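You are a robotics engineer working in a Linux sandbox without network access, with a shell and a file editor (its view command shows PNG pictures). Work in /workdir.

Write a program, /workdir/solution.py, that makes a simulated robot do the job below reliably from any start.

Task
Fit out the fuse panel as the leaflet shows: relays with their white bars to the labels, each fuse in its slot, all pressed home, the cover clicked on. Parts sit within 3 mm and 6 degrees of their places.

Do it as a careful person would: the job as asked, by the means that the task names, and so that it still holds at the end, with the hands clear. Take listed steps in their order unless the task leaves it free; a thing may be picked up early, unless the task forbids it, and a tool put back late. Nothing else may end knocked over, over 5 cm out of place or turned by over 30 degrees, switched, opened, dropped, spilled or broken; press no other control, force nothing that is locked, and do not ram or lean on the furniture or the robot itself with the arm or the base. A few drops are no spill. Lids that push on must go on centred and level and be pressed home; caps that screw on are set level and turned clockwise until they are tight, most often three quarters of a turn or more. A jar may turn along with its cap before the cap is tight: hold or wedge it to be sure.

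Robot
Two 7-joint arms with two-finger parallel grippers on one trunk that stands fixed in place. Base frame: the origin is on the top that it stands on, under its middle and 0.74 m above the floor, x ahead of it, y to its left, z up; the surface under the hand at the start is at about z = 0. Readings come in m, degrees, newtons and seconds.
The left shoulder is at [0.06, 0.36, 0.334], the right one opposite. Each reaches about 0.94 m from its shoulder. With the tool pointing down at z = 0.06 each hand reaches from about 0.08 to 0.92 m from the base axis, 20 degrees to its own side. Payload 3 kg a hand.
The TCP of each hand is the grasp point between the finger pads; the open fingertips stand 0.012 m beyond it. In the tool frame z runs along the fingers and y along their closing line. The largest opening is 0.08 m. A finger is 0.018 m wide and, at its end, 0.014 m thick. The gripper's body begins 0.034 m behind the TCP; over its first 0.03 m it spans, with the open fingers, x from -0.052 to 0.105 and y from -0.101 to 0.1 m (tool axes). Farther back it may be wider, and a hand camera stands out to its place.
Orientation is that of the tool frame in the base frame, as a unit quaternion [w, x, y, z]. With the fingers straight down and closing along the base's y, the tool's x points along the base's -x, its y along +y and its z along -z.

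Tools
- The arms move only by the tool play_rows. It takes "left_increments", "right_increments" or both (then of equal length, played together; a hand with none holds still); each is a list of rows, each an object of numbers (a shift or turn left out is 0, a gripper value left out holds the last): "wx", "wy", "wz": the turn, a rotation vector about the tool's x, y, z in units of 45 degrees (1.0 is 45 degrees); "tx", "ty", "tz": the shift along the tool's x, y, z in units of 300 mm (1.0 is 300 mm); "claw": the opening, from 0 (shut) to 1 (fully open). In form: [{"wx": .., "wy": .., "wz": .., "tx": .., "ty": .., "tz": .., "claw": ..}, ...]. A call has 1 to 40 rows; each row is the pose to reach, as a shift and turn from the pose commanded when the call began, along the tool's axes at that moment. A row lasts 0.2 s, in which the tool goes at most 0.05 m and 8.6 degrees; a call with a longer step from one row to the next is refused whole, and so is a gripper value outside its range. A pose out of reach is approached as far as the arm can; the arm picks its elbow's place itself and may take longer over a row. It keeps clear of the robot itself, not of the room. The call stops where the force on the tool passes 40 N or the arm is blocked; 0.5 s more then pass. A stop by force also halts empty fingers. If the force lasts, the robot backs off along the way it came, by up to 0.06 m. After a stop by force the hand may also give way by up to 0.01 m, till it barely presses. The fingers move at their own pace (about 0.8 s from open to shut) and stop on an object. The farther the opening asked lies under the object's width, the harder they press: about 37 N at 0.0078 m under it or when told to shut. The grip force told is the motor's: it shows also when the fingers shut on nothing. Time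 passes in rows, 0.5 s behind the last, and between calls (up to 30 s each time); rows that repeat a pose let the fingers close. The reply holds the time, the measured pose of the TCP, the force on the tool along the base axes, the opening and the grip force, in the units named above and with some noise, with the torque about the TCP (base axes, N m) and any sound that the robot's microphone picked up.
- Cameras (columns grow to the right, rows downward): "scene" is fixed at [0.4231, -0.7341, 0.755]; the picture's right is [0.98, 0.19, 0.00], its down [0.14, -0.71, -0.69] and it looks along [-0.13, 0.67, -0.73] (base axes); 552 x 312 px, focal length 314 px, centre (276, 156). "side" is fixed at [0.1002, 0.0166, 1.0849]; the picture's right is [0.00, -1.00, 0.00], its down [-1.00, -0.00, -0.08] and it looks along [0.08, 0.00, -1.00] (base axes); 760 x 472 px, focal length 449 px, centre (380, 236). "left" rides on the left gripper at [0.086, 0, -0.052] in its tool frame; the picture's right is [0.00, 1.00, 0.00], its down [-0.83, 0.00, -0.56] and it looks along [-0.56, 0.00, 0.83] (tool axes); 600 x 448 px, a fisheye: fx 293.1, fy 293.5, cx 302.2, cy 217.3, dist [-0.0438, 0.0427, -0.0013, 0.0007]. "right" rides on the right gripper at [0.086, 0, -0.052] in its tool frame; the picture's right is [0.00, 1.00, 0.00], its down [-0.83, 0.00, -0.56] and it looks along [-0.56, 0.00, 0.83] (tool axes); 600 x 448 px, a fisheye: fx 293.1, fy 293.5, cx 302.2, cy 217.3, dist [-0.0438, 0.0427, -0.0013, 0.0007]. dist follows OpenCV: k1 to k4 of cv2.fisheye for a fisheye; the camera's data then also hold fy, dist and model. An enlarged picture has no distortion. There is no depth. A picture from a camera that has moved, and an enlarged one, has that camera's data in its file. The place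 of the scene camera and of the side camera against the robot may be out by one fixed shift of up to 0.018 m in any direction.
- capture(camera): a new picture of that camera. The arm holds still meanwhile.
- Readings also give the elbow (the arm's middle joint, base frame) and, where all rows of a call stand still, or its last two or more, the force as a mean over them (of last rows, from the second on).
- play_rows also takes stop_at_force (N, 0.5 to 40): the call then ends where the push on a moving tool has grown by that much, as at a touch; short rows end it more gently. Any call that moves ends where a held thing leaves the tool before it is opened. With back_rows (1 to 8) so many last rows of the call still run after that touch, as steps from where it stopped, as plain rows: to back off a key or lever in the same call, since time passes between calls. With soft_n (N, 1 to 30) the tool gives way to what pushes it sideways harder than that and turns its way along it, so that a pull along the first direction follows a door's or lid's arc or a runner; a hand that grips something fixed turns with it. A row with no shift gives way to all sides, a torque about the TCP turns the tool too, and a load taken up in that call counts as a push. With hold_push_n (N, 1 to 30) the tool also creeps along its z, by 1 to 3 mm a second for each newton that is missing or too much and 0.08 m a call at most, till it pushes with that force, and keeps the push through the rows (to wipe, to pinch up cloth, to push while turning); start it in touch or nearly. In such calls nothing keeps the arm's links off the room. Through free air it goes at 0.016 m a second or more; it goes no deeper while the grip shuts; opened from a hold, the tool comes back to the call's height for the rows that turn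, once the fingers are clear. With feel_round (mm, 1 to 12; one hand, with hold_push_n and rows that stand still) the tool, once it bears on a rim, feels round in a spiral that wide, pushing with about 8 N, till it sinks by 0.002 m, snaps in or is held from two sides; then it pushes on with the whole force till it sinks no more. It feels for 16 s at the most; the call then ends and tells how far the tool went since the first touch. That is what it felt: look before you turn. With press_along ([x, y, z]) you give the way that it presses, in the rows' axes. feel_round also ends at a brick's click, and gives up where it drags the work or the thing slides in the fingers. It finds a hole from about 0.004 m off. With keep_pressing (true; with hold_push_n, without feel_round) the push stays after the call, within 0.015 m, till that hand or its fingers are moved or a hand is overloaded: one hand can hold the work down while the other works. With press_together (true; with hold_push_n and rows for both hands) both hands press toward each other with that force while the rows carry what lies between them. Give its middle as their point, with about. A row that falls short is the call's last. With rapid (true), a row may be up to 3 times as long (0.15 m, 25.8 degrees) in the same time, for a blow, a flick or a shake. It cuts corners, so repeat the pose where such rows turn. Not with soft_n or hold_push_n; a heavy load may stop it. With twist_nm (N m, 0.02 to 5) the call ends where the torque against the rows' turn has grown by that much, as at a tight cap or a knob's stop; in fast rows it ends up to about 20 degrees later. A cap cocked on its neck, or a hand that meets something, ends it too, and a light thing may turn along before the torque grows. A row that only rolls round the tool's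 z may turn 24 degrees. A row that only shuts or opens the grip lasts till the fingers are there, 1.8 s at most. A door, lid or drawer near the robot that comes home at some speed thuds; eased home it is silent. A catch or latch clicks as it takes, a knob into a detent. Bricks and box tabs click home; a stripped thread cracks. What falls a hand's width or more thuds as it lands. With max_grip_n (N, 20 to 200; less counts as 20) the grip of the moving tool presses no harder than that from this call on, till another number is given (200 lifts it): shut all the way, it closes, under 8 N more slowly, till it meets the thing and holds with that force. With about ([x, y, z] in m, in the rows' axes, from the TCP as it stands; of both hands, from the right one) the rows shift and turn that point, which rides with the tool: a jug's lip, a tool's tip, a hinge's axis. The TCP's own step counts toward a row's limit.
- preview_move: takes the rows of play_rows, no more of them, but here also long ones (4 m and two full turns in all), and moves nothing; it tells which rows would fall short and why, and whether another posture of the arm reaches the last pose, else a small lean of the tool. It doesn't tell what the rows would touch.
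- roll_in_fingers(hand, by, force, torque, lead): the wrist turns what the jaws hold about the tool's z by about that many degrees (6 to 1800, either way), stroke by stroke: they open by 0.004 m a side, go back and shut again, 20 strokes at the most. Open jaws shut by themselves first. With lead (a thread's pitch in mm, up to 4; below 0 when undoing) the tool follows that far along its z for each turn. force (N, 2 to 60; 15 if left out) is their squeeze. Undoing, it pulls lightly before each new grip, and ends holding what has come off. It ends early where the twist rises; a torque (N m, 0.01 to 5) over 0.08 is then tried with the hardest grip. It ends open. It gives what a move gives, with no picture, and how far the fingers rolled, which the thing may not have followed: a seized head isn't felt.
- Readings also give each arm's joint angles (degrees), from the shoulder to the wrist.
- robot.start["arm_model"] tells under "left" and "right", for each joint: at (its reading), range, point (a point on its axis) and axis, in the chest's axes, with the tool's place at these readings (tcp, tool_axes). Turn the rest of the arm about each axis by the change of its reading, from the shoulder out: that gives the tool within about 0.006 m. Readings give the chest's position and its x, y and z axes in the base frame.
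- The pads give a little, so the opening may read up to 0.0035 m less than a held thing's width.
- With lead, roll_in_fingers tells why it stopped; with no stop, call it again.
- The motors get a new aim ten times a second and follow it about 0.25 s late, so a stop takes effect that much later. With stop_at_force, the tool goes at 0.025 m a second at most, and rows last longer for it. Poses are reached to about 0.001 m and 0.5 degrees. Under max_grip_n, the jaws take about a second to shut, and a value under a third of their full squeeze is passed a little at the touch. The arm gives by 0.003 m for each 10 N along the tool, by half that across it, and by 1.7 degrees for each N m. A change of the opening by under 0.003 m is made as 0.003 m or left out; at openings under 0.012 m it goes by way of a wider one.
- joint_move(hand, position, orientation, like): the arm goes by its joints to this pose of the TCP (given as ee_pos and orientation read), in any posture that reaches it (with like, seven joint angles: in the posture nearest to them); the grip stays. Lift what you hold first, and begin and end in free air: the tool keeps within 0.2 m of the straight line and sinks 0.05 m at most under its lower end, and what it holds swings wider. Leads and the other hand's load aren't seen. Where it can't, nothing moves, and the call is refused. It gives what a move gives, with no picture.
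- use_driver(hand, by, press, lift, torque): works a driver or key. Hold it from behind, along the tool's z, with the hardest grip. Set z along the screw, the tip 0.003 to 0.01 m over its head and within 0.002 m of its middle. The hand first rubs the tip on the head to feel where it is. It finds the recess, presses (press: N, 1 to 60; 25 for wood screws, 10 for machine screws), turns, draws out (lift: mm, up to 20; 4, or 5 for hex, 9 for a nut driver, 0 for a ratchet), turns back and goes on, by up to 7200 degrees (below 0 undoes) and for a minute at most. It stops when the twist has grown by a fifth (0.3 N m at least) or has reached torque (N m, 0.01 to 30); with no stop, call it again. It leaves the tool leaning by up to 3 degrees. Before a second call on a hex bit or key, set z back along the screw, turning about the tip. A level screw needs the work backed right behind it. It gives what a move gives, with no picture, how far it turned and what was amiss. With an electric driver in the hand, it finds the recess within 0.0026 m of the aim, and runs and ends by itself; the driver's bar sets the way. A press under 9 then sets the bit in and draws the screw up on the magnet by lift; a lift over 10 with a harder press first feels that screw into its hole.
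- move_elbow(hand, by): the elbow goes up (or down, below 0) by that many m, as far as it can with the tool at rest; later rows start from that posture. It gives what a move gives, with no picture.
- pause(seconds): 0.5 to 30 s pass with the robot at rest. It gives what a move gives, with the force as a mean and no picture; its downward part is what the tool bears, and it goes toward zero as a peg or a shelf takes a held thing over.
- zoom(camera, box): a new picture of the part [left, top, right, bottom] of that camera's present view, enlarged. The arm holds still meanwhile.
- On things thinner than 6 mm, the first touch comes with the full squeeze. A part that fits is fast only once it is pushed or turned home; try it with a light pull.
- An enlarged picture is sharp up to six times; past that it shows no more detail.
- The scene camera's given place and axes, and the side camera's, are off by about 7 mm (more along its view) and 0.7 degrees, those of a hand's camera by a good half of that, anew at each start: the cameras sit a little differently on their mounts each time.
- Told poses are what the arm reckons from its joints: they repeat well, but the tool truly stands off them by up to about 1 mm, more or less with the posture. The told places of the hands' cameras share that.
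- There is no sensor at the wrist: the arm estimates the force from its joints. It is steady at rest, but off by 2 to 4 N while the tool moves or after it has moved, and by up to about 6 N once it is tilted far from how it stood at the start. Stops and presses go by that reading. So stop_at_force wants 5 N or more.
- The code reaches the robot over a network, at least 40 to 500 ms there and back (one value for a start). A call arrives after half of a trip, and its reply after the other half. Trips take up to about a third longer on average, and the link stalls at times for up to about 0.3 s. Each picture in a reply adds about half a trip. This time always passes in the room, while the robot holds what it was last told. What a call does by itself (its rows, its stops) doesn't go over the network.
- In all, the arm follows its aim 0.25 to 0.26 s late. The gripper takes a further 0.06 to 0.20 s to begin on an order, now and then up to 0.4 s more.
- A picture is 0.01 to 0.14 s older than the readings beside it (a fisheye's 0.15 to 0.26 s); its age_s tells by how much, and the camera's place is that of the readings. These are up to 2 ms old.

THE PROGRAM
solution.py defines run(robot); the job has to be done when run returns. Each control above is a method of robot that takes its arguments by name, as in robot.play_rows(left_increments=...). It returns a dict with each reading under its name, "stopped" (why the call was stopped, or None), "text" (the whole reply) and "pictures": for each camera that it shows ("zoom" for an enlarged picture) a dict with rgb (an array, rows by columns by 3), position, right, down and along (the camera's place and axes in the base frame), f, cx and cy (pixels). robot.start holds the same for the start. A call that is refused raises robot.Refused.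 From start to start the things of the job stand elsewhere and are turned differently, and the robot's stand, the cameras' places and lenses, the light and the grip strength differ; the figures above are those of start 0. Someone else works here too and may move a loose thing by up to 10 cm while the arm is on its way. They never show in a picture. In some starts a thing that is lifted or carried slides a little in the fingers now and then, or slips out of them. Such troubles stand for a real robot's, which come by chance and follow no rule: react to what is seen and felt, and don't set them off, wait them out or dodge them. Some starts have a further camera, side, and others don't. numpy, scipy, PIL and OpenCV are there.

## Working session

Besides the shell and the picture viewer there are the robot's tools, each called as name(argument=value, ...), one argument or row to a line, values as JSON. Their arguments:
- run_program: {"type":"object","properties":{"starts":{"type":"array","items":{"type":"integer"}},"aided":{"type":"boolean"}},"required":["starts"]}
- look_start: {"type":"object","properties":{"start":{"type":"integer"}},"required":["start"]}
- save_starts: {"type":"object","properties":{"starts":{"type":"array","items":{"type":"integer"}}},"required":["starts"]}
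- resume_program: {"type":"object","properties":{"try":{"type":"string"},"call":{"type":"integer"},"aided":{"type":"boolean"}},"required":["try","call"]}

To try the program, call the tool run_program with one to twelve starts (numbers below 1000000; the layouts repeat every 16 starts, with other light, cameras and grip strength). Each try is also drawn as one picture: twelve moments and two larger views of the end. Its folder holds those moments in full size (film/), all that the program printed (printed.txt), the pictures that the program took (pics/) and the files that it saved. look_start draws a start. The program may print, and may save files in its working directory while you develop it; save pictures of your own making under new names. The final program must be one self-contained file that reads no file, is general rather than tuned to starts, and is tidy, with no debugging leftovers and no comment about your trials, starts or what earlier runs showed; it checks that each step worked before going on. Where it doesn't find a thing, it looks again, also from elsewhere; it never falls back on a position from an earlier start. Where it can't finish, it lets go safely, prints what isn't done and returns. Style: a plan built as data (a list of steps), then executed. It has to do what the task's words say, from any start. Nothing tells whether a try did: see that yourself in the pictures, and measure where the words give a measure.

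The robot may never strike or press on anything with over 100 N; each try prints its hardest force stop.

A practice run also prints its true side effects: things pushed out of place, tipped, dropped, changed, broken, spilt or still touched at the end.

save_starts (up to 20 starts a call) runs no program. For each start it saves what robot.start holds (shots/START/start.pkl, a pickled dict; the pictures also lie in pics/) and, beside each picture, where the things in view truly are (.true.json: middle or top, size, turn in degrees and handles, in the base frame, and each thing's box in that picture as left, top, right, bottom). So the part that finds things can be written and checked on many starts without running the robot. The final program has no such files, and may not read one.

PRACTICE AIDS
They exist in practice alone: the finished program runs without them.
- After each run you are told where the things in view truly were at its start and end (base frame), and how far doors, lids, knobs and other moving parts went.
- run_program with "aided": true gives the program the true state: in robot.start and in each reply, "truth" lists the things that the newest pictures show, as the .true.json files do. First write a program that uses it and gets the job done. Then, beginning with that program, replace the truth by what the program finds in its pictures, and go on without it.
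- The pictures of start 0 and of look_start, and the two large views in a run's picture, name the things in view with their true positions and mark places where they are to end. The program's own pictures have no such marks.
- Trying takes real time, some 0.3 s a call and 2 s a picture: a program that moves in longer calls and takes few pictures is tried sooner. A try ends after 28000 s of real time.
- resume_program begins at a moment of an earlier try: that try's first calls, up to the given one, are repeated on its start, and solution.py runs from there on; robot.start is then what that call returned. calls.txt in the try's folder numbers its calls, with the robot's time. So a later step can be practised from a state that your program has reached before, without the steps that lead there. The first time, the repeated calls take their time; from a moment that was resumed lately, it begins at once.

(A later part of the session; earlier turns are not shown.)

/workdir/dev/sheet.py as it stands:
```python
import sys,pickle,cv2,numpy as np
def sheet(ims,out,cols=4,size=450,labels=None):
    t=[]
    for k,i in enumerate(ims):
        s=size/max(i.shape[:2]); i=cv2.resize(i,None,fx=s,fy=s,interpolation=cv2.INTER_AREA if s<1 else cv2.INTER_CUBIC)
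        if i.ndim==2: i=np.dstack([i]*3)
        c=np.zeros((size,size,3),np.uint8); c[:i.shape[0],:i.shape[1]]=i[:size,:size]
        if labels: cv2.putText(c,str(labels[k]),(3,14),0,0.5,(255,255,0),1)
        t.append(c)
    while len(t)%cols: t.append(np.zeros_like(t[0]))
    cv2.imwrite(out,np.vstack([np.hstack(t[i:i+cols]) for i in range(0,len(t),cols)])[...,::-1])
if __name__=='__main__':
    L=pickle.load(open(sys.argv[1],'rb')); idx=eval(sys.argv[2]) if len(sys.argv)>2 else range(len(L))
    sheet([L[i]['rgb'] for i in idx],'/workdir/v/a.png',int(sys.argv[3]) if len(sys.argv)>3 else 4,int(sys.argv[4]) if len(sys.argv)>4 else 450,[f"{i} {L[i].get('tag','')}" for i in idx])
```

```bash
cd /workdir && sed -n 260,520p src/60_job.py; cat dev/dbg.py dev/build.py dev/fake.py dev/replay.py dev/trouble.py dev/logs.py dev/world.py
```

```text
            grasp = inv(roll) @ grasp
            tool = pose @ grasp
            rig.slide(taker, tool, 0.005, hold=1, stop_at_force=TOUCH)
            self.check_hold()
            if norm(rig.pose(taker)[:3, 3] - tool[:3, 3]) > 2.5 * MM:
                raise Trouble(f"the {taker} hand was stopped short of {part}")
            if abs(rig.grip(taker, 0) - width) > 3 * MM:
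                rig.grip(taker, width + 13 * MM)
                raise Trouble(f"the {taker} hand missed {part}")
        except Trouble:
            rig.slide(taker, tool @ shift(z=-0.1), 0.02)
            raise
        DEBUG("took", None, (rig.opening(taker), rig.force(taker), rig.force(giver)))
        rig.grip(giver, width + 13 * MM)
        self.take_hold(Hold(taker, part, inv(grasp), True))
        rig.slide(giver, rig.aim[giver] @ shift(z=-0.1), 0.02)
        self.check_hold()

    # ---- pressing home

    def enter(self, hand, home, travel):
        """Line the tool up above `home`, and lower it a little past where its load enters, `travel` above home.

        Gives the aim for home, making up for what the arm falls short, or None if the load doesn't enter.
        """
        above = raised(home, travel + 3 * MM)
        self.rig.slide(hand, above, 0.006, hold=2)
        off = (above - self.rig.pose(hand))[:2, 3]
        if norm(off) > 0.25 * MM:
            home = shift(*off) @ home
            self.rig.slide(hand, shift(*off) @ above, hold=2)
        self.check_hold()
        self.rig.slide(hand, raised(home, travel - 5.5 * MM), 0.002, hold=2)
        self.check_hold()
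        depth = home[2, 3] + travel - self.rig.pose(hand)[2, 3]
        DEBUG("entry", None, (off, depth, self.rig.force(hand), self.rig.read["stopped"]))
        return home if depth > 2.2 * MM else None

    def push(self, hand, home):
        """Push ever harder, by aiming below `home`, until a snap is heard; then ease off. Tells whether it was."""
        snaps = self.rig.snaps
        for beyond in (8.5 * MM, 12 * MM, 16 * MM):
            stopped = self.rig.slide(hand, raised(home, -beyond), 0.002, hold=3)["stopped"]
            DEBUG("push", None, (self.rig.force(hand), self.rig.pose(hand)[2, 3] - home[2, 3], self.rig.snaps - snaps, stopped))
            if stopped or self.rig.snaps > snaps:
                break
        self.rig.slide(hand, raised(home, self.rig.pose(hand)[2, 3] - home[2, 3]), 0.004)
        return self.rig.snaps > snaps

    def line_up(self, slot, way, nudge):
        """Look at the held part and its slot from just above; the tool's pose that will have it home."""
        hand, part, held, _ = self.hold
        kind = part.kind
        self.rig.slide(hand, raised(self.seats(kind, slot, held)[way], kind.travel + 0.024), 0.015, hold=1)
        held = self.measure_hold()
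        tool = self.seats(kind, slot, held)[way]
        boxes = placed(self.scene.panel, PANEL_BOXES) + [other.boxes()[0] for other in self.scene.seated]
        if clearance(tool[None], self.rig.opening(hand) + 5 * MM, boxes, 0)[0] < 0:
            self.troubles_with_hold += 1
            raise Trouble(f"{part} has slid too far in the {hand} hand")
        seen = self.scene.slot_seen(hand, slot, placed(held, kind.shape.boxes))
        return shift(*apply(seen @ kind.seat, kind.tips + nudge) - apply(tool @ held, kind.tips)) @ tool

    def insert(self, slot):
        """Push the part that is held by its head into its slot, and let go."""
        rig, scene = self.rig, self.scene
        hand, part, held, _ = self.hold
        kind, seat, snaps = part.kind, scene.panel @ slot @ part.kind.seat, rig.snaps
        _, way = self.best_seat(hand, kind, slot, held)
        tool = self.seats(kind, slot, held)[way]
        self.carry([raised(tool, 0.075), tool])
        try:
            for nudge in NUDGES:
                home = self.enter(hand, self.line_up(slot, way, nudge), kind.travel)
                if home is not None:
                    break
            else:
                raise Trouble(f"{part} doesn't enter its slot")
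            if not self.push(hand, home):
                off = inv(seat) @ rig.pose(hand) @ self.measure_hold()
                if norm(off[:2, 3]) > 3.5 * MM or off[2, 3] > kind.travel - 2.5 * MM:
                    raise Trouble(f"{part} didn't go into its slot")
            self.let_go()
            part.pose, part.home = seat, rig.snaps > snaps
            scene.seated.append(part)
        finally:
            rig.slide(hand, raised(rig.aim[hand], 0.03), 0.01)
            rig.slide(hand, raised(tool, 0.075), 0.02)

    def press_home(self, part):
        """Press on a part's head with shut fingers."""
        rig = self.rig
        head = apply(part.pose, [0, 0, part.kind.half[2] + FINGERTIP])
        ways = [(hand, tool_down(head, heading(part.pose[:3, 1]) + yaw)) for hand in HANDS for yaw in (0, 180)]
        hand, home = min(ways, key=lambda way: rig.effort(way[0], [raised(way[1], 0.06), way[1]]))
        rig.travel(hand, [raised(home, 0.06), home])
        rig.grip(hand, 0)
        rig.slide(hand, raised(home, part.kind.travel + 3 * MM), 0.015)
        part.home = self.push(hand, home) or self.push(hand, home) or rig.pose(hand)[2, 3] < home[2, 3] + 2 * MM
        rig.slide(hand, raised(home, 0.06), 0.015)
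        if not part.home:
            raise Trouble(f"{part} doesn't go home")

    def part_in(self, kind, colour, slot):
        """The part in this slot, if any; one that is missing may have dropped into it."""
        scene, seat = self.scene, self.scene.panel @ slot @ kind.seat
        part = next((part for part in scene.seated if np.allclose(part.pose, seat)), None)
        if part is None and self.hold is None and (kind, colour) in scene.missing():
            view = next(scene.close_ups(seat[:3, 3], 0.04), None)
            if view is not None and scene.height_in_slot(view, kind, slot) is not None:
                part = Part(kind, seat, colour)
                scene.seated.append(part)
        return part

    def fit(self, kind, colour, slot):
        if self.part_in(kind, colour, slot) is None:
            if self.hold is not None and (self.hold.part.kind, self.hold.part.colour) != (kind, colour):
                self.lay_down()
            if self.hold is None:
                self.fetch(kind, colour, slot)
            if not self.hold.by_head:
                self.pass_over()
            hand = self.hold.hand
            self.insert(slot)
            self.scene.height_in_slot(self.rig.look(hand, (self.scene.panel @ slot @ kind.seat)[:3, 3], 0.03), kind, slot)
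        part = self.part_in(kind, colour, slot)
        if not part.home:
            self.press_home(part)

    # ---- the cover

    def cover_seat(self, hand, held):
        """The cost and the cover's pose in the panel's frame for the easier way round."""
        def effort(seat):
            tool = self.scene.panel @ seat @ inv(held)
            return self.rig.effort(hand, [raised(tool, 0.075), tool])

        return min(((effort(seat), seat) for seat in (COVER_SEAT @ turn("z", yaw) for yaw in (90, -90))),
                   key=lambda pair: pair[0])

    def take_the_cover(self):
        rig, scene = self.rig, self.scene
        if scene.cover is None:
            scene.find_the_cover(scene.overviews())
        ways = [(cost + rig.effort(hand, [raised(scene.cover @ grip, HOVER), scene.cover @ grip])
                 + self.cover_seat(hand, inv(grip))[0], hand, grip) for hand in HANDS for cost, grip in HANDLE_GRIPS]
        cost, hand, grip = min(ways, key=lambda way: way[0])
        DEBUG("direct", None, ("the cov er", hand, cost, np.degrees(np.arcsin(grip[2, 0]))))
        rig.travel(hand, [raised(scene.cover @ grip, HOVER), scene.cover @ grip])
        rig.grip(hand, HANDLE_WIDTH + 20 * MM)
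        seen = scene.cover_seen(hand, scene.cover, 8 * MM)
        scene.cover = None if seen is None else levelled(seen, scene.cover[2, 3])
        if seen is None:
            raise Trouble("the cover isn't where it was")
        tool = scene.cover @ grip
        try:
            if not self.reach_down(hand, tool):
                raise Trouble("the fingers met something beside the cover's handle")
            rig.grip(hand, 0)
            DEBUG("picked", None, (hand, rig.opening(hand)))
            self.take_hold(Hold(hand, None, inv(rig.pose(hand)) @ scene.cover, False))
            scene.cover, self.troubles_with_hold = None, 0
        finally:
            rig.slide(hand, raised(tool, HOVER), 0.012)
        self.check_hold()

    def close(self):
        rig, scene = self.rig, self.scene
        if self.hold is None:
            self.take_the_cover()
        hand, _, held, _ = self.hold
        _, seat = self.cover_seat(hand, held)
        tool, travel, snaps = scene.panel @ seat @ inv(held), 8 * MM, rig.snaps
        self.carry([raised(tool, 0.075), tool])
        try:
            for height, nudge in [(0.045, NUDGES[0])] + [(0.016, nudge) for nudge in NUDGES]:
                rig.slide(hand, raised(tool, height), 0.01, hold=2)
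                self.check_hold()
                held, panel = scene.cover_over_panel(hand, held)
                self.take_hold(self.hold._replace(pose=held))
                tool = levelled(panel @ shift(*1.5 * nudge), panel[2, 3]) @ seat @ inv(held)
                home = self.enter(hand, tool, travel) if height < 0.02 else None
                if home is not None:
                    break
            else:
                raise Trouble("the cover doesn't go over the panel's edge")
            self.push(hand, home)
            self.let_go()
            scene.cover = scene.panel @ seat
        finally:
            rig.slide(hand, raised(rig.aim[hand], 0.03), 0.01)
            rig.slide(hand, raised(tool, HOVER), 0.02)
        scene.cover_seen(hand, scene.cover, 4 * MM)
        if rig.snaps == snaps:
            print("The cover wasn't heard to click.")

    # ---- between and after the steps

    def recover(self):
        """After trouble: a part that has given trouble twice is laid down, to be taken afresh."""
        if self.hold is not None and self.hold.part is not None:
            self.troubles_with_hold += 1
            if self.troubles_with_hold > 1:
                self.lay_down()

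    def clear_hands(self):
        for hand in HANDS:
            self.rig.park(hand)

    def give_up(self):
        if self.hold is not None and self.hold.part is not None:
            self.lay_down()
        self.clear_hands()


Step = namedtuple("Step", "name action arguments")
PLAN = ([Step("draw the hands back", Job.draw_back, ()),
         Step("find the large things", Job.survey, ()),
         Step("find the parts", Job.find_all_parts, ()),
         Step("clear the panel's edge", Job.clear_the_panels_edge, ())]
        + [Step(f"fit the {colour} {kind.name}", Job.fit, (kind, colour, slot)) for kind, colour, slot in FITTINGS]
        + [Step("put the cover on", Job.close, ()),
           Step("clear the hands", Job.clear_hands, ())])
ATTEMPTS = 6


def attempt(name, action, *arguments):
    """Run an action; tells whether it worked."""
    try:
        action(*arguments)
    except Trouble as trouble:
        DEBUG("trouble", None, f"{name}: {trouble}")
        print(f"{name}: {trouble}")
        return False
    return True


def run(robot):
    job = Job(robot)
    for k, step in enumerate(PLAN):
        DEBUG("step", None, step.name, job)
        for _ in range(ATTEMPTS):
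            if attempt(step.name, step.action, job, *step.arguments):
                break
            attempt("recover", job.recover)
        else:
            attempt("let go", job.give_up)
            print("Not done:", "; ".join(left.name for left in PLAN[k:]))
            return
    print("The panel is fitted out and closed.")
import pickle as _pickle, time as _time, traceback as _tb, re as _re
_LOG=[]; _JOB=[None]; _T0=_time.time(); _OUT=open('log.txt','w'); _CALLS=[]; _SNAP=[]; _LIMIT=3300
class _Late(BaseException): pass
def _fmt(x):
    if isinstance(x,np.ndarray):
        if x.shape==(6,): return '['+' '.join('%.2f'%v for v in x*np.repeat([1000,57.3],3))+']'
        if x.ndim==1: return '['+' '.join('%.2f'%v for v in (x*1000 if np.abs(x).max()<0.03 else x))+']'
    if isinstance(x,(tuple,list)): return '('+', '.join(_fmt(v) for v in x)+')'
    if isinstance(x,(float,np.floating)): return '%.4g'%x
    return str(x)
def DEBUG(tag,view,info,thing=None,pose=None,blockers=()):
    if tag=='step': _JOB[0]=thing
    J=_JOB[0]; t=J.rig.read.get('t',0) if J else 0
    _OUT.write('%6.1f c%d %s%s %s\n'%(t,len(_CALLS),'#%d '%len(_LOG) if view is not None else '',tag,_fmt(info))); _OUT.flush()
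    if tag in('trouble','step'):
        sc=J.scene; P=lambda ps:[(p.kind.name,p.colour,p.pose,dict(p.setbacks),p.home) for p in ps]
        _SNAP.append(dict(info=info,call=len(_CALLS),read={k:v for k,v in J.rig.read.items() if k!='pictures'},aim=dict(J.rig.aim),fix=dict(J.rig.camera_fix),panel=sc.panel,holder=sc.holder,cover=sc.cover,
            surroundings=sc.surroundings,clutter=sc.clutter,loose=P(sc.loose),seated=P(sc.seated),hold=J.hold and (J.hold.hand,J.hold.part and P([J.hold.part])[0],J.hold.pose,J.hold.by_head)))
    if view is not None:
        shape=getattr(thing,'shape',thing); im=view.rgb.copy()
        if shape is not None:
            for p in shape.outline(view,pose,blockers)[1]: cv2.circle(im,(int(round(p[0]*16)),int(round(p[1]*16))),20,(0,255,0),-1,cv2.LINE_AA,4)
        cv2.imwrite('d%03d_%s.jpg'%(len(_LOG),tag),im[...,::-1],[cv2.IMWRITE_JPEG_QUALITY,80])
        data={k:v for k,v in view.data.items() if k!='rgb'}
        _LOG.append(dict(tag=tag,data=data,png=cv2.imencode('.jpg',view.rgb,[cv2.IMWRITE_JPEG_QUALITY,97,cv2.IMWRITE_JPEG_SAMPLING_FACTOR,cv2.IMWRITE_JPEG_SAMPLING_FACTOR_444])[1],camera=view.camera,tool=view.tool,hand=view.hand,hand_boxes=view.hand_boxes,kind=getattr(thing,'name',None),pose=pose,blockers=list(blockers),info=_fmt(info)))
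_call=Rig.call
def _logged(self,name,**a):
    if _time.time()-_T0>_LIMIT: raise _Late
    try: r=_call(self,name,**a)
    except Trouble as e: DEBUG('refused',None,str(e)[:300]); raise
    _CALLS.append((name,{k:v for k,v in a.items() if not k.endswith('increments')},r['text']))
    for line in r['text'].split('\n'):
        if line.startswith('heard') or 'short' in line or line.startswith('stopped') and 'as was asked' not in line: DEBUG('  '+name,None,line[:220])
    if name=='joint_move':
        d=np.abs(np.array(r[a['hand']+'_joint angles'])-a['like']).max()
        if d>12: DEBUG('  posture',None,(a['hand'],np.round(a['like']).tolist(),r[a['hand']+'_joint angles']))
    return r
Rig.call=_logged
_ov=Scene.overviews
def _overviews(self):
    vs=_ov(self)
    for v in vs: DEBUG('overview',v,v.hand)
    return vs
Scene.overviews=_overviews
_run=run
def run(robot):
    try: _run(robot)
    except _Late: print('LATE')
    except Exception: _tb.print_exc(file=__import__('sys').stdout)
    finally:
        _pickle.dump(_LOG,open('log.pkl','wb')); _pickle.dump((_CALLS,_SNAP),open('calls.pkl','wb')); print('real',round(_time.time()-_T0))
import glob,sys
def source(upto='99'): return ''.join(open(f).read() for f in sorted(glob.glob('/workdir/src/*.py')) if f.split('/')[-1][:2]<=upto)
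if __name__=='__main__':
    open('/workdir/dev/sol.py','w').write(source())
    if len(sys.argv)>1: open('/workdir/solution.py','w').write(source()+('' if sys.argv[1]=='final' else '\n'+open(sys.argv[1]).read()))
"""Kinematic stand-in: runs the job's planning on a layout's true poses."""
import sys,pickle,time,traceback; sys.path.insert(0,'/workdir/dev')
import numpy as np, sol as S
from world import world
from layouts import layout
from scipy.spatial.transform import Rotation
MM=0.001
class Refused(Exception): pass
class Fake:
    Refused=Refused
    def __init__(s,i):
        s.start=pickle.load(open(f'/workdir/shots/{i}/start.pkl','rb')); chest=np.array(s.start['chest position'])
        s.arm={h:S.Arm(s.start['arm_model'][h],chest) for h in S.HANDS}
        s.q={h:np.radians(s.start[h+'_joint angles']) for h in S.HANDS}; s.open={h:0.08 for h in S.HANDS}
        s.T={h:s.arm[h].chain(s.q[h][None])[2][0] for h in S.HANDS}; s.n=0; s.nj=0; s.short=0
    def reply(s,text=''):
        r={'stopped':None,'text':text}; s.n+=1
        for h in S.HANDS:
            r[h+'_ee_pos']=s.T[h][:3,3].tolist(); r[h+'_orientation']=np.roll(Rotation.from_matrix(s.T[h][:3,:3]).as_quat(),1).tolist()
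            r[h+'_joint angles']=np.degrees(s.q[h]).tolist(); r[h+'_opening']=s.open[h]; r[h+'_ft_force']=[0,0,0]
        return r
    def joint_move(s,hand,position,orientation,like):
        T=S.shift(*position); T[:3,:3]=Rotation.from_quat(np.roll(orientation,-1)).as_matrix(); s.T[hand]=T; s.q[hand]=np.radians(like); s.nj+=1; return s.reply()
    def play_rows(s,**k):
        for h in S.HANDS:
            rows=k.get(h+'_increments')
            if not rows: continue
            T0=s.T[h]; prev=np.zeros(6)
            for j,r in enumerate(rows):
                v=np.array([r[a] for a in('tx','ty','tz','wx','wy','wz')])*([0.3]*3+[np.pi/4]*3)
                assert S.norm(v[:3]-prev[:3])<0.05 and S.norm(v[3:]-prev[3:])<np.radians(8.6); prev=v
                if j%4==0 or j==len(rows)-1: q,ok=s.arm[h].solve(T0@S.twist(v),s.q[h][None],80); s.q[h]=q[0]
            if not ok[0]: s.short+=1; s.out.append('SHORT:%s:%s:%s'%(h,'>'.join(f.name for f in traceback.extract_stack()[-6:-4]),np.degrees(s.q[h]).round().astype(int).tolist()))
            s.T[h]=T0@S.twist(v)
            if 'claw' in r: s.open[h]=r['claw']*0.08 or s.width()
        return s.reply('snap')
def play(i,verbose=False):
    parts,fixed,full,P,H=world(i); L=layout(i); R=Fake(i); out=R.out=[]; J=[None]
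    def DEBUG(tag,view,info,thing=None,*a):
        if tag=='step': J[0]=thing
        if tag in('restage','direct'): out.append(f"{'R' if tag=='restage' else ''}{info[0][4:7]}{info[0].split()[2][0]}{info[1][0].upper()}{info[2]:.1f}"+(f'@{info[3]:.0f}' if 'cov' in info[0] else ''))
        if tag=='trouble':
            out.append('!!'+info); pickle.dump((R.q,R.T),open(f'/tmp/fake{i}.pkl','wb'))
            if verbose: raise SystemExit
    S.DEBUG=DEBUG
    R.width=lambda: 0.0283 if len(J[0].scene.seated)<11 else 0.0155
    def survey(self):
        sc=self.scene; sc.panel=P; sc.holder=H; c=L['cover']; sc.cover=S.shift(*c['centre'][:2],0.043)@S.turn('z',c['yaw'])
        n=len(S.PANEL_BOXES)+len(S.HOLDER.boxes)+2; sc.surroundings=fixed[n:n+2]; sc.loose=parts
        for kind,colour in sc.missing(): sc.loose.append(S.Part(kind,kind.resting(H[:3,3]+[0.15,0.16,0],0,kind.rests[0]),colour))
        for h in S.HANDS: self.rig.park(h)
    S.PLAN[1]=S.PLAN[1]._replace(action=survey)
    S.Rig.look=lambda *a:None
    S.Scene.look_again=lambda *a:True
    S.Scene.part_in_hand=lambda s,h,k,held:held
    S.Scene.part_on_offer=lambda s,h,k,pose:(pose,np.eye(4))
    S.Scene.slot_seen=lambda s,h,slot,c:s.panel@slot
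    S.Scene.height_in_slot=lambda *a:0
    S.Scene.cover_seen=lambda s,h,T,r:T
    S.Scene.cover_over_panel=lambda s,h,held:(held,s.panel)
    if not hasattr(S.Job,'_let'):
        S.Job._let=S.Job.let_go
        def let(self): self.scene.last=self.rig.pose(self.hold.hand)@self.hold.pose; S.Job._let(self)
        S.Job.let_go=let
    def identify(s,view,place,kinds,reach):
        T=s.last; k=kinds[0]; return S.Part(k,k.resting(T[:3,3],S.HOLDER_TOP,S.turn('z',S.heading(T[:3,2])-90)@k.rests[0]),None)
    S.Scene.identify=identify
    t0=time.time(); S.print=lambda *a:None
    try: S.run(R)
    except SystemExit: pass
    print(i,' '.join(out),'| calls',R.n,'jm',R.nj,'short',R.short,'%.0fs'%(time.time()-t0),flush=True)
    return J[0]
if __name__=='__main__':
    for i in eval(sys.argv[1]): play(i)
import sys,pickle,glob; sys.path.insert(0,'/workdir/dev')
import numpy as np, sol as S
from collections import Counter
class Refused(Exception): pass
class Stub:
    Refused=Refused
    def __init__(s,start): s.start=start; s.asked=[]
    def joint_move(s,**a): s.asked.append(a); raise Refused('stub')
    def play_rows(s,**a): raise Refused('stub rows')
def load(run): return pickle.load(open(glob.glob('/workdir/runs/%s/calls.pkl'%run)[0],'rb'))
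def restore(run,sn):
    n=int(run.split('start')[-1]); R=Stub(pickle.load(open(f'/workdir/shots/{n%16}/start.pkl','rb')))
    S.DEBUG=lambda *a:None
    J=S.Job(R); sc=J.scene; J.rig.read=dict(sn['read']); J.rig.aim=dict(sn['aim']); J.rig.camera_fix=sn['fix']
    for k in('panel','holder','cover','surroundings','clutter'): setattr(sc,k,sn[k])
    def P(p):
        x=S.Part({'fuse':S.FUSE,'relay':S.RELAY}[p[0]],p[2],p[1]); x.setbacks=Counter(p[3]); x.home=p[4]; return x
    sc.loose=[P(p) for p in sn['loose']]; sc.seated=[P(p) for p in sn['seated']]
    if sn['hold']: h=sn['hold']; J.take_hold(S.Hold(h[0],h[1] and P(h[1]),h[2],h[3]))
    return J,R
"""python3 trouble.py BATCH PATTERN [back] [cols] [size]: sheet of the debug pictures just before matching troubles"""
import sys,glob,re,cv2
from sheet import sheet
b,pat=sys.argv[1:3]; back=int(sys.argv[3]) if len(sys.argv)>3 else 1
ims=[];lab=[]
for d in sorted(glob.glob('/workdir/runs/%s_start*'%b),key=lambda r:int(r.split('start')[-1])):
    last=[]
    for l in open(d+'/log.txt'):
        m=re.search(r'#(\d+) (\w+) (.*)',l)
        if m: last.append(m)
        if ' trouble ' in l and re.search(pat,l):
            print(d.split('start')[-1],l.strip()[:120])
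            for m in last[-back:]:
                print('      ',m.group(0)[:150])
                ims.append(cv2.imread('%s/d%03d_%s.jpg'%(d,int(m.group(1)),m.group(2)))[...,::-1]); lab.append('%s #%s %s'%(d.split('start')[-1],m.group(1),m.group(2)))
sheet(ims[:30],'/workdir/v/a.png',int(sys.argv[4]) if len(sys.argv)>4 else 5,int(sys.argv[5]) if len(sys.argv)>5 else 380,lab)
import sys,cv2,glob,pickle,json,numpy as np; sys.path.insert(0,'/workdir/dev')
import sol as S
from sheet import sheet
from data import draw, edge_offsets
MM=0.001
def log(run): return pickle.load(open(glob.glob('/workdir/runs/%s*/log.pkl'%run)[0],'rb'))
def lview(l):
    v=S.View({**l['data'],'rgb':cv2.imdecode(l['png'],1)},l['camera']); v.tool=l['tool']; v.hand=l['hand']; v.hand_boxes=l['hand_boxes']; return v
def f6(T): return np.round(S.untwist(T)*np.repeat([1000,57.3],3),2)
from data import *
from layouts import layout
MM=0.001
def world(i):
    FIX=pickle.load(open('/workdir/dev/fix.pkl','rb')); OUT=pickle.load(open('/workdir/dev/parts.pkl','rb')); L=layout(i)
    V,T=load(i); parts=[]
    for ii,k,n,sc,so,X,d,dy in OUT:
        if ii==i:
            K=S.FUSE if n=='fuse' else S.RELAY; X=X.copy(); X[:2,3]-=d[:2]/1000; yaw=S.heading(X[:3,2])
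            parts.append(S.Part(K,S.shift(X[0,3],X[1,3],K.half[1])@S.turn('z',yaw-90)@S.turn('x',-90),V[k].truth['name'].split()[0]))
    P=S.shift(L['panel'][0],L['panel'][1]-0.001,0.033); H=S.shift(*L['holder'],0.018); lt=L['leaf']; c=L['cover']
    foot=S.shift(*lt['centre'][:2])@S.turn('z',lt['yaw']+90)@S.shift(-0.0965)
    fixed=S.placed(P,S.PANEL_BOXES)+S.placed(H,S.HOLDER.boxes)+S.placed(S.shift(*c['centre'][:2],0.043)@S.turn('z',c['yaw']),S.COVER_BOXES)+S.placed(S.shift(H[0,3]-0.015,H[1,3]+0.295),S.TRAY_BOXES)+[S.box((0,120),(-220,220),(-10,305),foot@S.turn('y',27))]+S.ROBOT_POST+S.ARM_FEET
    full=[b for K,sl in((S.FUSE,S.FUSE_SLOTS),(S.RELAY,S.RELAY_SLOTS)) for s in sl for b in S.placed(P@s@S.shift(z=K.half[2]),[K.body])]
    return parts,fixed,full,P,H
if __name__=='__main__':
    import time
    for i in range(16):
        parts,fixed,full,P,H=world(i); out=[]; t0=time.time()
        for p in parts:
            oth=[b for q in parts if q is not p for b in q.boxes()]
            d=S.grasps(p,fixed+full+oth,True)
            if d and d[0].cost<1.5: continue
            f=lambda g:'%.1f'%g[0].cost if g else '--'
            a=S.grasps(p,fixed+oth,False)
            out.append(f"{p.colour[:3]}{p.kind.name[0]} d{f(d)} d0{f(S.grasps(p,fixed+oth,True))} any{f(a)} alone{f(S.grasps(p,fixed,False)) if not a or a[0].cost>1.5 else ''} full{f(S.grasps(p,fixed+full+oth,False))}")
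        print(i,len(parts),' | '.join(out),'%.1fs'%(time.time()-t0))
```

```bash
cd /workdir && ls runs | tail -30 | tr '\n' ' '; for s in 35 36 39; do echo "=== $s"; grep -E "trouble|refused|step|stopped|short|heard: (thud|a )|restage" runs/013_start$s/log.txt | cut -c1-200 | awk '!seen[substr($0,14)]++' | head -50; done
```

```text
009_start25 010_start26 010_start27 010_start29 010_start30 010_start31 010_start32 011_start3 012_start3 012_start5 013_start33 013_start34 013_start35 013_start36 013_start38 013_start39 013_start40 013_start42 013_start44 013_start45 013_start47 013_start48 014_start0 015_start36 016_start33 017_start33 018_start0 018_start1 018_start2 018_start3 === 35
   0.0 c0 step draw the hands back
   3.8 c4 step find the large things
 112.5 c58 refused joint_move was refused: it found no way there; nothing moved
 195.4 c83 step find the parts
 195.4 c83 step clear the panel's edge
 195.4 c83 step fit the grey relay
 216.5 c92   play_rows stopped in row 7 (right hand): the held thing left the tool; the commanded pose is now the measured one
 216.5 c92 trouble fit the grey relay: the grey relay is not in the right hand
 292.0 c129 refused joint_move was refused: it found no way there; nothing moved
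 317.5 c139   play_rows stopped in row 8 (right hand): the force on the tool passed its limit at 48 N (the readings are from after the stop); the commanded pose is now the measured one
 317.5 c139 push ([-1.60 0.70 0.80], 0.000642, 1, stopped in row 8 (right hand): the force on the tool passed its limit at 48 N (the readings are from after the stop); the commanded pose is now the me
 321.9 c144 step fit the grey relay
 321.9 c144 restage (the grey relay, right, 1.986, 1.56)
 405.9 c191 step fit the brown relay
 436.0 c204 trouble fit the brown relay: the relay can't be made out in the right hand
 457.6 c216 trouble fit the brown relay: no way for the left arm
 470.3 c222 trouble recover: the brown relay isn't seen where it was laid
 636.5 c302 step fit the blue fuse
 658.1 c313 trouble fit the blue fuse: no way for the right arm
 723.6 c352 step fit the green fuse
 785.7 c387 step fit the yellow fuse
 842.7 c420 step fit the red fuse
 903.0 c454 step fit the orange fuse
1007.1 c510 trouble fit the yellow fuse: no way for the left arm
1108.6 c564 trouble recover: no way for the right arm
1108.6 c564 trouble let go: no way for the right arm
=== 36
   0.0 c0 step draw the hands back
   5.4 c4 step find the large things
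 179.4 c76 step find the parts
 179.4 c76 step clear the panel's edge
 179.4 c76 step fit the grey relay
 191.7 c83   play_rows stopped in row 6 (right hand): the held thing left the tool; the commanded pose is now the measured one
 191.7 c83 trouble fit the grey relay: the grey relay is not in the right hand
 244.5 c106 refused joint_move was refused: it found no way there; nothing moved
 248.2 c107 trouble fit the grey relay: no way for the left arm
 255.8 c110 trouble fit the grey relay: no way for the right arm
 262.8 c113 restage (the grey relay, left, 0.6013, 0.5457)
 334.9 c157 step fit the grey relay
 334.9 c157 restage (the grey relay, left, 0.6469, 0.3457)
 341.4 c159 restage (the grey relay, right, 1.608, 0.3751)
 367.6 c166 restage (the grey relay, left, 1.652, 0.3972)
 376.9 c169 restage (the grey relay, left, 2.428, 0.3972)
 376.9 c169 restage (the grey relay, right, 2.762, 0.3972)
 392.2 c173 restage (the grey relay, left, 3.607, 0.3972)
=== 39
   0.0 c0 step draw the hands back
   5.5 c4 step find the large things
  30.9 c23 trouble find the large things: the panel was not found
 141.3 c83 refused joint_move was refused: it found no way there; nothing moved
 245.4 c122 step find the parts
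 245.4 c122 step clear the panel's edge
 245.4 c122 step fit the grey relay
 264.3 c130 trouble fit the grey relay: the fingers met something beside the grey relay
 298.6 c148 trouble fit the grey relay: the grey relay is not in the right hand
 337.5 c166   joint_move stopped (left hand): the force on the tool passed its limit at 40 N (the readings are from after the stop); the commanded pose is now the measured one
 338.2 c167   joint_move stopped (left hand): the arm was blocked (hand on something outside); the commanded pose is now the measured one
 359.1 c178   joint_move stopped (left hand): the arm was blocked; the commanded pose is now the measured one
 359.1 c178 trouble fit the grey relay: the left arm was stopped on its way
```

```bash
cd /workdir && sed -n '/step fit the grey relay/,$p' runs/013_start39/log.txt | cut -c1-200 | head -24; echo; grep -B3 -A2 "cover can't be made" runs/013_start47/log.txt | cut -c1-200 | head -30; echo;  grep -B3 "isn't seen where it was laid" runs/013_start3[45]/log.txt | cut -c1-220
```

```text
 245.4 c122 step fit the grey relay
 245.4 c122 direct (the grey relay, right, 0.4595, 0.02695)
 259.4 c127 #40 hover (0.8105, [-1.03 -0.02 -0.28 -0.11 0.12 0.29])
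 264.3 c130 trouble fit the grey relay: the fingers met something beside the grey relay
 264.3 c130 direct (the grey relay, left, 0.5202, 0.02695)
 275.6 c135 #41 hover (0.795, [1.62 -0.21 -0.37 -0.19 0.18 0.19])
 280.8 c138 trouble fit the grey relay: the fingers met something beside the grey relay
 280.8 c138 direct (the grey relay, right, 0.552, 0.1103)
 291.0 c144 #42 hover (0.7529, [0.13 -0.03 -1.11 0.05 -0.24 0.20])
 296.6 c147 picked (right, 0, 0.02795)
 298.6 c148 trouble fit the grey relay: the grey relay is not in the right hand
 304.4 c151 #43 in_slot (0.161, [-0.41 -0.00 5.96 0.01 0.02 0.18])
 319.9 c161 #44 overview left
 319.9 c161 #45 overview left
 319.9 c161 #46 overview right
 319.9 c161 #47 overview right
 319.9 c162 #48 flat (0.9516, [-1.03 2.88 -0.59 -0.06 -0.01 -0.19])
 319.9 c163 #49 identify (((0.17, relay), (0.21, relay)), (0.417, 0.709, 0.024), grey)
 333.1 c165 #50 identify (((0.17, relay), (0.21, relay)), (0.414, 0.79, 0.014), brown)
 337.5 c166   joint_move stopped (left hand): the force on the tool passed its limit at 40 N (the readings are from after the stop); the commanded pose is now the measured one
 337.5 c166   posture (left, (5, 28, 2, 60, 6, 111, 5), (-8.2, 27.1, 1.1, 69.2, -1.9, 105.3, -6.1))
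 338.2 c167   joint_move stopped (left hand): the arm was blocked (hand on something outside); the commanded pose is now the measured one
 338.2 c167   posture (left, (26, 13, -0, 109, 6, 69, 23), (-8.2, 27, 1.2, 69.2, -1.8, 105.4, -6.1))
 340.3 c169 #51 identify (((0.83, relay)), (0.62, 0.098, 0.014), grey)

1054.0 c604 #125 cover_held (0.4665, [2.57 -0.09 -9.10 -0.11 4.27 0.04])
1054.0 c604 #126 cover_panel (0.7376, [0.48 -0.42 1.05 -0.00 0.80 0.08])
1056.3 c606 #127 cover_held (0.4021, [4.51 -0.05 -4.46 0.02 2.94 -0.05])
1059.2 c608 trouble put the cover on: the cover can't be made out in the hand
1062.0 c611 #128 cover_held (0.334, [0.72 0.45 6.64 -0.21 4.57 -0.14])
1064.7 c613 trouble put the cover on: the cover can't be made out in the hand
1067.5 c616 #129 cover_held (0.3751, [0.87 -0.64 5.14 0.10 6.03 -0.12])
1070.4 c618 trouble put the cover on: the cover can't be made out in the hand
1073.2 c621 #130 cover_held (0.3747, [11.72 0.30 4.25 -0.12 0.65 0.00])
1075.9 c623 trouble put the cover on: the cover can't be made out in the hand
1078.7 c626 #131 cover_held (0.4082, [0.76 -0.06 -4.55 0.13 -1.77 -0.25])
1081.5 c628 trouble put the cover on: the cover can't be made out in the hand

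runs/013_start34/log.txt- 480.9 c270 entry ([-0.09 -0.77], -0.03033, [1.40 -0.20 1.00], None)
runs/013_start34/log.txt- 483.1 c272 trouble fit the brown relay: the brown relay doesn't enter its slot
runs/013_start34/log.txt- 495.2 c279 #71 identify (((0.24, relay), (0.19, relay)), (0.362, 0.078, 0.032), None)
runs/013_start34/log.txt: 495.2 c279 trouble recover: the brown relay isn't seen where it was laid
--
runs/013_start35/log.txt- 457.6 c216 refused joint_move was refused: it found no way there; nothing moved
runs/013_start35/log.txt- 457.6 c216 trouble fit the brown relay: no way for the left arm
runs/013_start35/log.txt- 470.3 c222 #61 identify (((0.43, relay), (0.45, relay)), (0.35, -0.033, 0.032), brown)
runs/013_start35/log.txt: 470.3 c222 trouble recover: the brown relay isn't seen where it was laid
```

```bash
cd /workdir && for s in 40 44 48; do echo "=== $s"; grep -E "trouble|refused|step|stopped|short|heard: (thud|a )|restage" runs/013_start$s/log.txt | cut -c1-220 | head -40; done
```

```text
=== 40
   0.0 c0 step draw the hands back
   5.4 c4 step find the large things
  50.6 c26 trouble find the large things: the panel was not found
  68.4 c37 trouble find the large things: the panel was not found
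 209.1 c106 step find the parts
 209.1 c106 step clear the panel's edge
 209.1 c106 restage (the green fuse, right, 1.782, 1.597)
 279.4 c119 step fit the grey relay
 313.9 c135 trouble fit the grey relay: the left hand can't make out the relay
 359.9 c161 step fit the grey relay
 385.4 c173 trouble fit the grey relay: the relay can't be made out in the right hand
 408.6 c186 refused joint_move was refused: it found no way there; nothing moved
 430.4 c199 step fit the brown relay
 499.2 c235 step fit the blue fuse
 555.1 c266 step fit the green fuse
 614.4 c300 step fit the yellow fuse
 680.8 c335 step fit the red fuse
 680.8 c335 restage (the red fuse, right, 0.7411, 0.5411)
 788.7 c390 step fit the orange fuse
 788.7 c390 restage (the orange fuse, left, 0.639, 0.527)
 807.0 c398 refused joint_move was refused: it found no way there; nothing moved
 807.0 c398 refused joint_move was refused: it found no way there; nothing moved
 814.0 c400 refused joint_move was refused: it found no way there; nothing moved
 817.0 c401 refused joint_move was refused: it found no way there; nothing moved
 819.1 c402 refused joint_move was refused: it found no way there; nothing moved
 819.1 c402 refused joint_move was refused: it found no way there; nothing moved
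 819.1 c402 trouble fit the orange fuse: no way for the left arm
 827.2 c406 refused joint_move was refused: it found no way there; nothing moved
 839.3 c412 trouble fit the orange fuse: the orange fuse sat badly in the left hand
 913.2 c451 step fit the yellow fuse
 913.2 c451 restage (the yellow fuse, left, 0.9129, 0.527)
 930.3 c458 refused joint_move was refused: it found no way there; nothing moved
1015.0 c502 step fit the blue fuse
1018.5 c503 refused joint_move was refused: it found no way there; nothing moved
1018.5 c503 trouble fit the blue fuse: no way for the left arm
1018.5 c503 refused joint_move was refused: it found no way there; nothing moved
1018.5 c503 trouble fit the blue fuse: no way for the left arm
1018.5 c503 restage (the blue fuse, left, 1.099, 0.02696)
1023.1 c504   joint_move stopped (left hand): the arm was blocked (arm near the robot's body); the commanded pose is now the measured one
1023.1 c504 trouble fit the blue fuse: the left arm was stopped on its way
=== 44
   0.0 c0 step draw the hands back
   5.0 c4 step find the large things
  66.6 c39 refused joint_move was refused: it found no way there; nothing moved
  66.6 c39 refused joint_move was refused: it found no way there; nothing moved
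  72.6 c41 refused joint_move was refused: it found no way there; nothing moved
 150.2 c72 refused joint_move was refused: it found no way there; nothing moved
 150.2 c72 refused joint_move was refused: it found no way there; nothing moved
 150.2 c72 refused joint_move was refused: it found no way there; nothing moved
 150.2 c72 refused joint_move was refused: it found no way there; nothing moved
 150.2 c72 refused joint_move was refused: it found no way there; nothing moved
 150.2 c72 refused joint_move was refused: it found no way there; nothing moved
 202.2 c87 step find the parts
 202.2 c87 step clear the panel's edge
 202.2 c87 step fit the grey relay
 218.1 c94 refused joint_move was refused: it found no way there; nothing moved
 222.0 c95 refused joint_move was refused: it found no way there; nothing moved
 222.0 c95 refused joint_move was refused: it found no way there; nothing moved
 264.9 c122 step fit the grey relay
 310.5 c149 refused joint_move was refused: it found no way there; nothing moved
 352.4 c181 step fit the brown relay
 352.4 c181 restage (the brown relay, right, 0.1458, 0.02698)
 423.9 c223   play_rows stopped in row 9 (right hand): the force on the tool passed its limit at 40 N (the readings are from after the stop); the commanded pose is now the measured one
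 423.9 c223 push ([-0.20 -1.50 0.80], -0.000537, 1, stopped in row 9 (right hand): the force on the tool passed its limit at 40 N (the readings are from after the stop); the commanded pose is now the measured one)
 428.1 c228 step fit the blue fuse
 468.0 c252 refused joint_move was refused: it found no way there; nothing moved
 468.0 c252 refused joint_move was refused: it found no way there; nothing moved
 468.0 c252 refused joint_move was refused: it found no way there; nothing moved
 468.0 c252 refused joint_move was refused: it found no way there; nothing moved
 468.0 c252 refused joint_move was refused: it found no way there; nothing moved
 468.0 c252 refused joint_move was refused: it found no way there; nothing moved
 468.0 c252 trouble fit the blue fuse: no way for the left arm
 468.0 c252 refused joint_move was refused: it found no way there; nothing moved
 468.0 c252 refused joint_move was refused: it found no way there; nothing moved
 468.0 c252 refused joint_move was refused: it found no way there; nothing moved
 468.0 c252 refused joint_move was refused: it found no way there; nothing moved
 468.0 c252 refused joint_move was refused: it found no way there; nothing moved
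 468.0 c252 refused joint_move was refused: it found no way there; nothing moved
 468.0 c252 trouble fit the blue fuse: no way for the left arm
 468.0 c252 refused joint_move was refused: it found no way there; nothing moved
 468.0 c252 refused joint_move was refused: it found no way there; nothing moved
=== 48
   0.0 c0 step draw the hands back
   4.1 c4 step find the large things
  85.3 c44 refused joint_move was refused: it found no way there; nothing moved
 160.6 c68   joint_move stopped (left hand): the force on the tool passed its limit at 40 N (the readings are from after the stop); the commanded pose is now the measured one
 189.2 c79 step find the parts
 189.2 c79 step clear the panel's edge
 189.2 c79 step fit the grey relay
 212.4 c91 trouble fit the grey relay: the relay can't be made out in the right hand
 215.9 c94 trouble fit the grey relay: the relay can't be made out in the right hand
 278.3 c134 step fit the grey relay
 327.4 c166 step fit the brown relay
 352.0 c178 trouble fit the brown relay: the relay can't be made out in the right hand
 389.0 c203 step fit the blue fuse
 420.8 c223 refused joint_move was refused: it found no way there; nothing moved
 423.4 c224 refused joint_move was refused: it found no way there; nothing moved
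 441.9 c237 step fit the green fuse
 500.6 c273 step fit the yellow fuse
 561.3 c311 step fit the red fuse
 561.3 c311 restage (the red fuse, right, 0.5162, 0.327)
 597.7 c329 refused joint_move was refused: it found no way there; nothing moved
 597.7 c329 refused joint_move was refused: it found no way there; nothing moved
 646.1 c360   play_rows stopped in row 2 (left hand): the force on the tool passed its limit at 45 N (the readings are from after the stop); the commanded pose is now the measured one
 646.1 c360 push ([-2.40 4.10 5.70], 0.001763, 0, stopped in row 2 (left hand): the force on the tool passed its limit at 45 N (the readings are from after the stop); the commanded pose is now the measured one)
 658.3 c370   play_rows stopped in row 12 (left hand): the force on the tool passed its limit at 40 N (the readings are from after the stop); the commanded pose is now the measured one
 658.3 c370 push ([-0.60 -0.60 0.80], 0.001, 1, stopped in row 12 (left hand): the force on the tool passed its limit at 40 N (the readings are from after the stop); the commanded pose is now the measured one)
 660.6 c372 step fit the orange fuse
 719.2 c408 step fit the yellow fuse
 719.2 c408 restage (the yellow fuse, left, 0.5371, 0.3341)
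 797.7 c455 step fit the blue fuse
 852.8 c486   play_rows stopped in row 10 (right hand): the force on the tool passed its limit at 44 N (the readings are from after the stop); the commanded pose is now the measured one
 852.8 c486 push ([0.90 0.20 3.60], -0.0006213, 1, stopped in row 10 (right hand): the force on the tool passed its limit at 44 N (the readings are from after the stop); the commanded pose is now the measured one)
 857.2 c491 step fit the green fuse
 908.2 c524 step put the cover on
 908.2 c524 refused joint_move was refused: it found no way there; nothing moved
 908.2 c524 refused joint_move was refused: it found no way there; nothing moved
 908.2 c524 refused joint_move was refused: it found no way there; nothing moved
 908.2 c524 refused joint_move was refused: it found no way there; nothing moved
 908.2 c524 refused joint_move was refused: it found no way there; nothing moved
 908.2 c524 refused joint_move was refused: it found no way there; nothing moved
 908.2 c524 trouble put the cover on: no way for the left arm
```

```bash
cd /workdir/dev && python3 - <<'E'
import cv2
from sheet import sheet
R='/workdir/runs/013_start%d/d%03d_%s.jpg'
it=[(39,40,'hover'),(39,41,'hover'),(39,42,'hover'),(34,71,'identify'),(35,61,'identify'),(47,125,'cover_held'),(47,127,'cover_held'),(47,130,'cover_held')]
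sheet([cv2.imread(R%i)[...,::-1] for i in it],'/workdir/v/a.png',4,470,['%d #%d'%i[:2] for i in it])
E
sed -n '/step put the cover/,$p' ../runs/013_start47/log.txt | cut -c1-200 | head -24
```

```text
1007.0 c577 step put the cover on
1007.0 c577 direct (the cov er, right, 1.174, 30)
1007.0 c577 refused joint_move was refused: it found no way there; nothing moved
1018.9 c582 #118 cover (0.4738, [-1.72 -0.36 0.13 0.02 0.00 0.36])
1018.9 c582 trouble put the cover on: the cover isn't where it was
1033.1 c592 #119 overview left
1033.1 c592 #120 overview left
1033.1 c592 #121 overview right
1033.1 c592 #122 overview right
1037.3 c594 #123 flat (0.5874, [-1.71 2.89 -0.05 0.01 0.01 1.14])
1037.3 c594 direct (the cov er, right, 1.084, 30)
1037.3 c594 refused joint_move was refused: it found no way there; nothing moved
1042.7 c597 #124 cover (0.5286, [2.36 3.70 -0.12 0.02 0.02 0.21])
1047.9 c600 picked (right, 0.0178)
1054.0 c604 #125 cover_held (0.4665, [2.57 -0.09 -9.10 -0.11 4.27 0.04])
1054.0 c604 #126 cover_panel (0.7376, [0.48 -0.42 1.05 -0.00 0.80 0.08])
1056.3 c606 #127 cover_held (0.4021, [4.51 -0.05 -4.46 0.02 2.94 -0.05])
1059.2 c608 trouble put the cover on: the cover can't be made out in the hand
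1062.0 c611 #128 cover_held (0.334, [0.72 0.45 6.64 -0.21 4.57 -0.14])
1064.7 c613 trouble put the cover on: the cover can't be made out in the hand
1067.5 c616 #129 cover_held (0.3751, [0.87 -0.64 5.14 0.10 6.03 -0.12])
1070.4 c618 trouble put the cover on: the cover can't be made out in the hand
1073.2 c621 #130 cover_held (0.3747, [11.72 0.30 4.25 -0.12 0.65 0.00])
1075.9 c623 trouble put the cover on: the cover can't be made out in the hand
```

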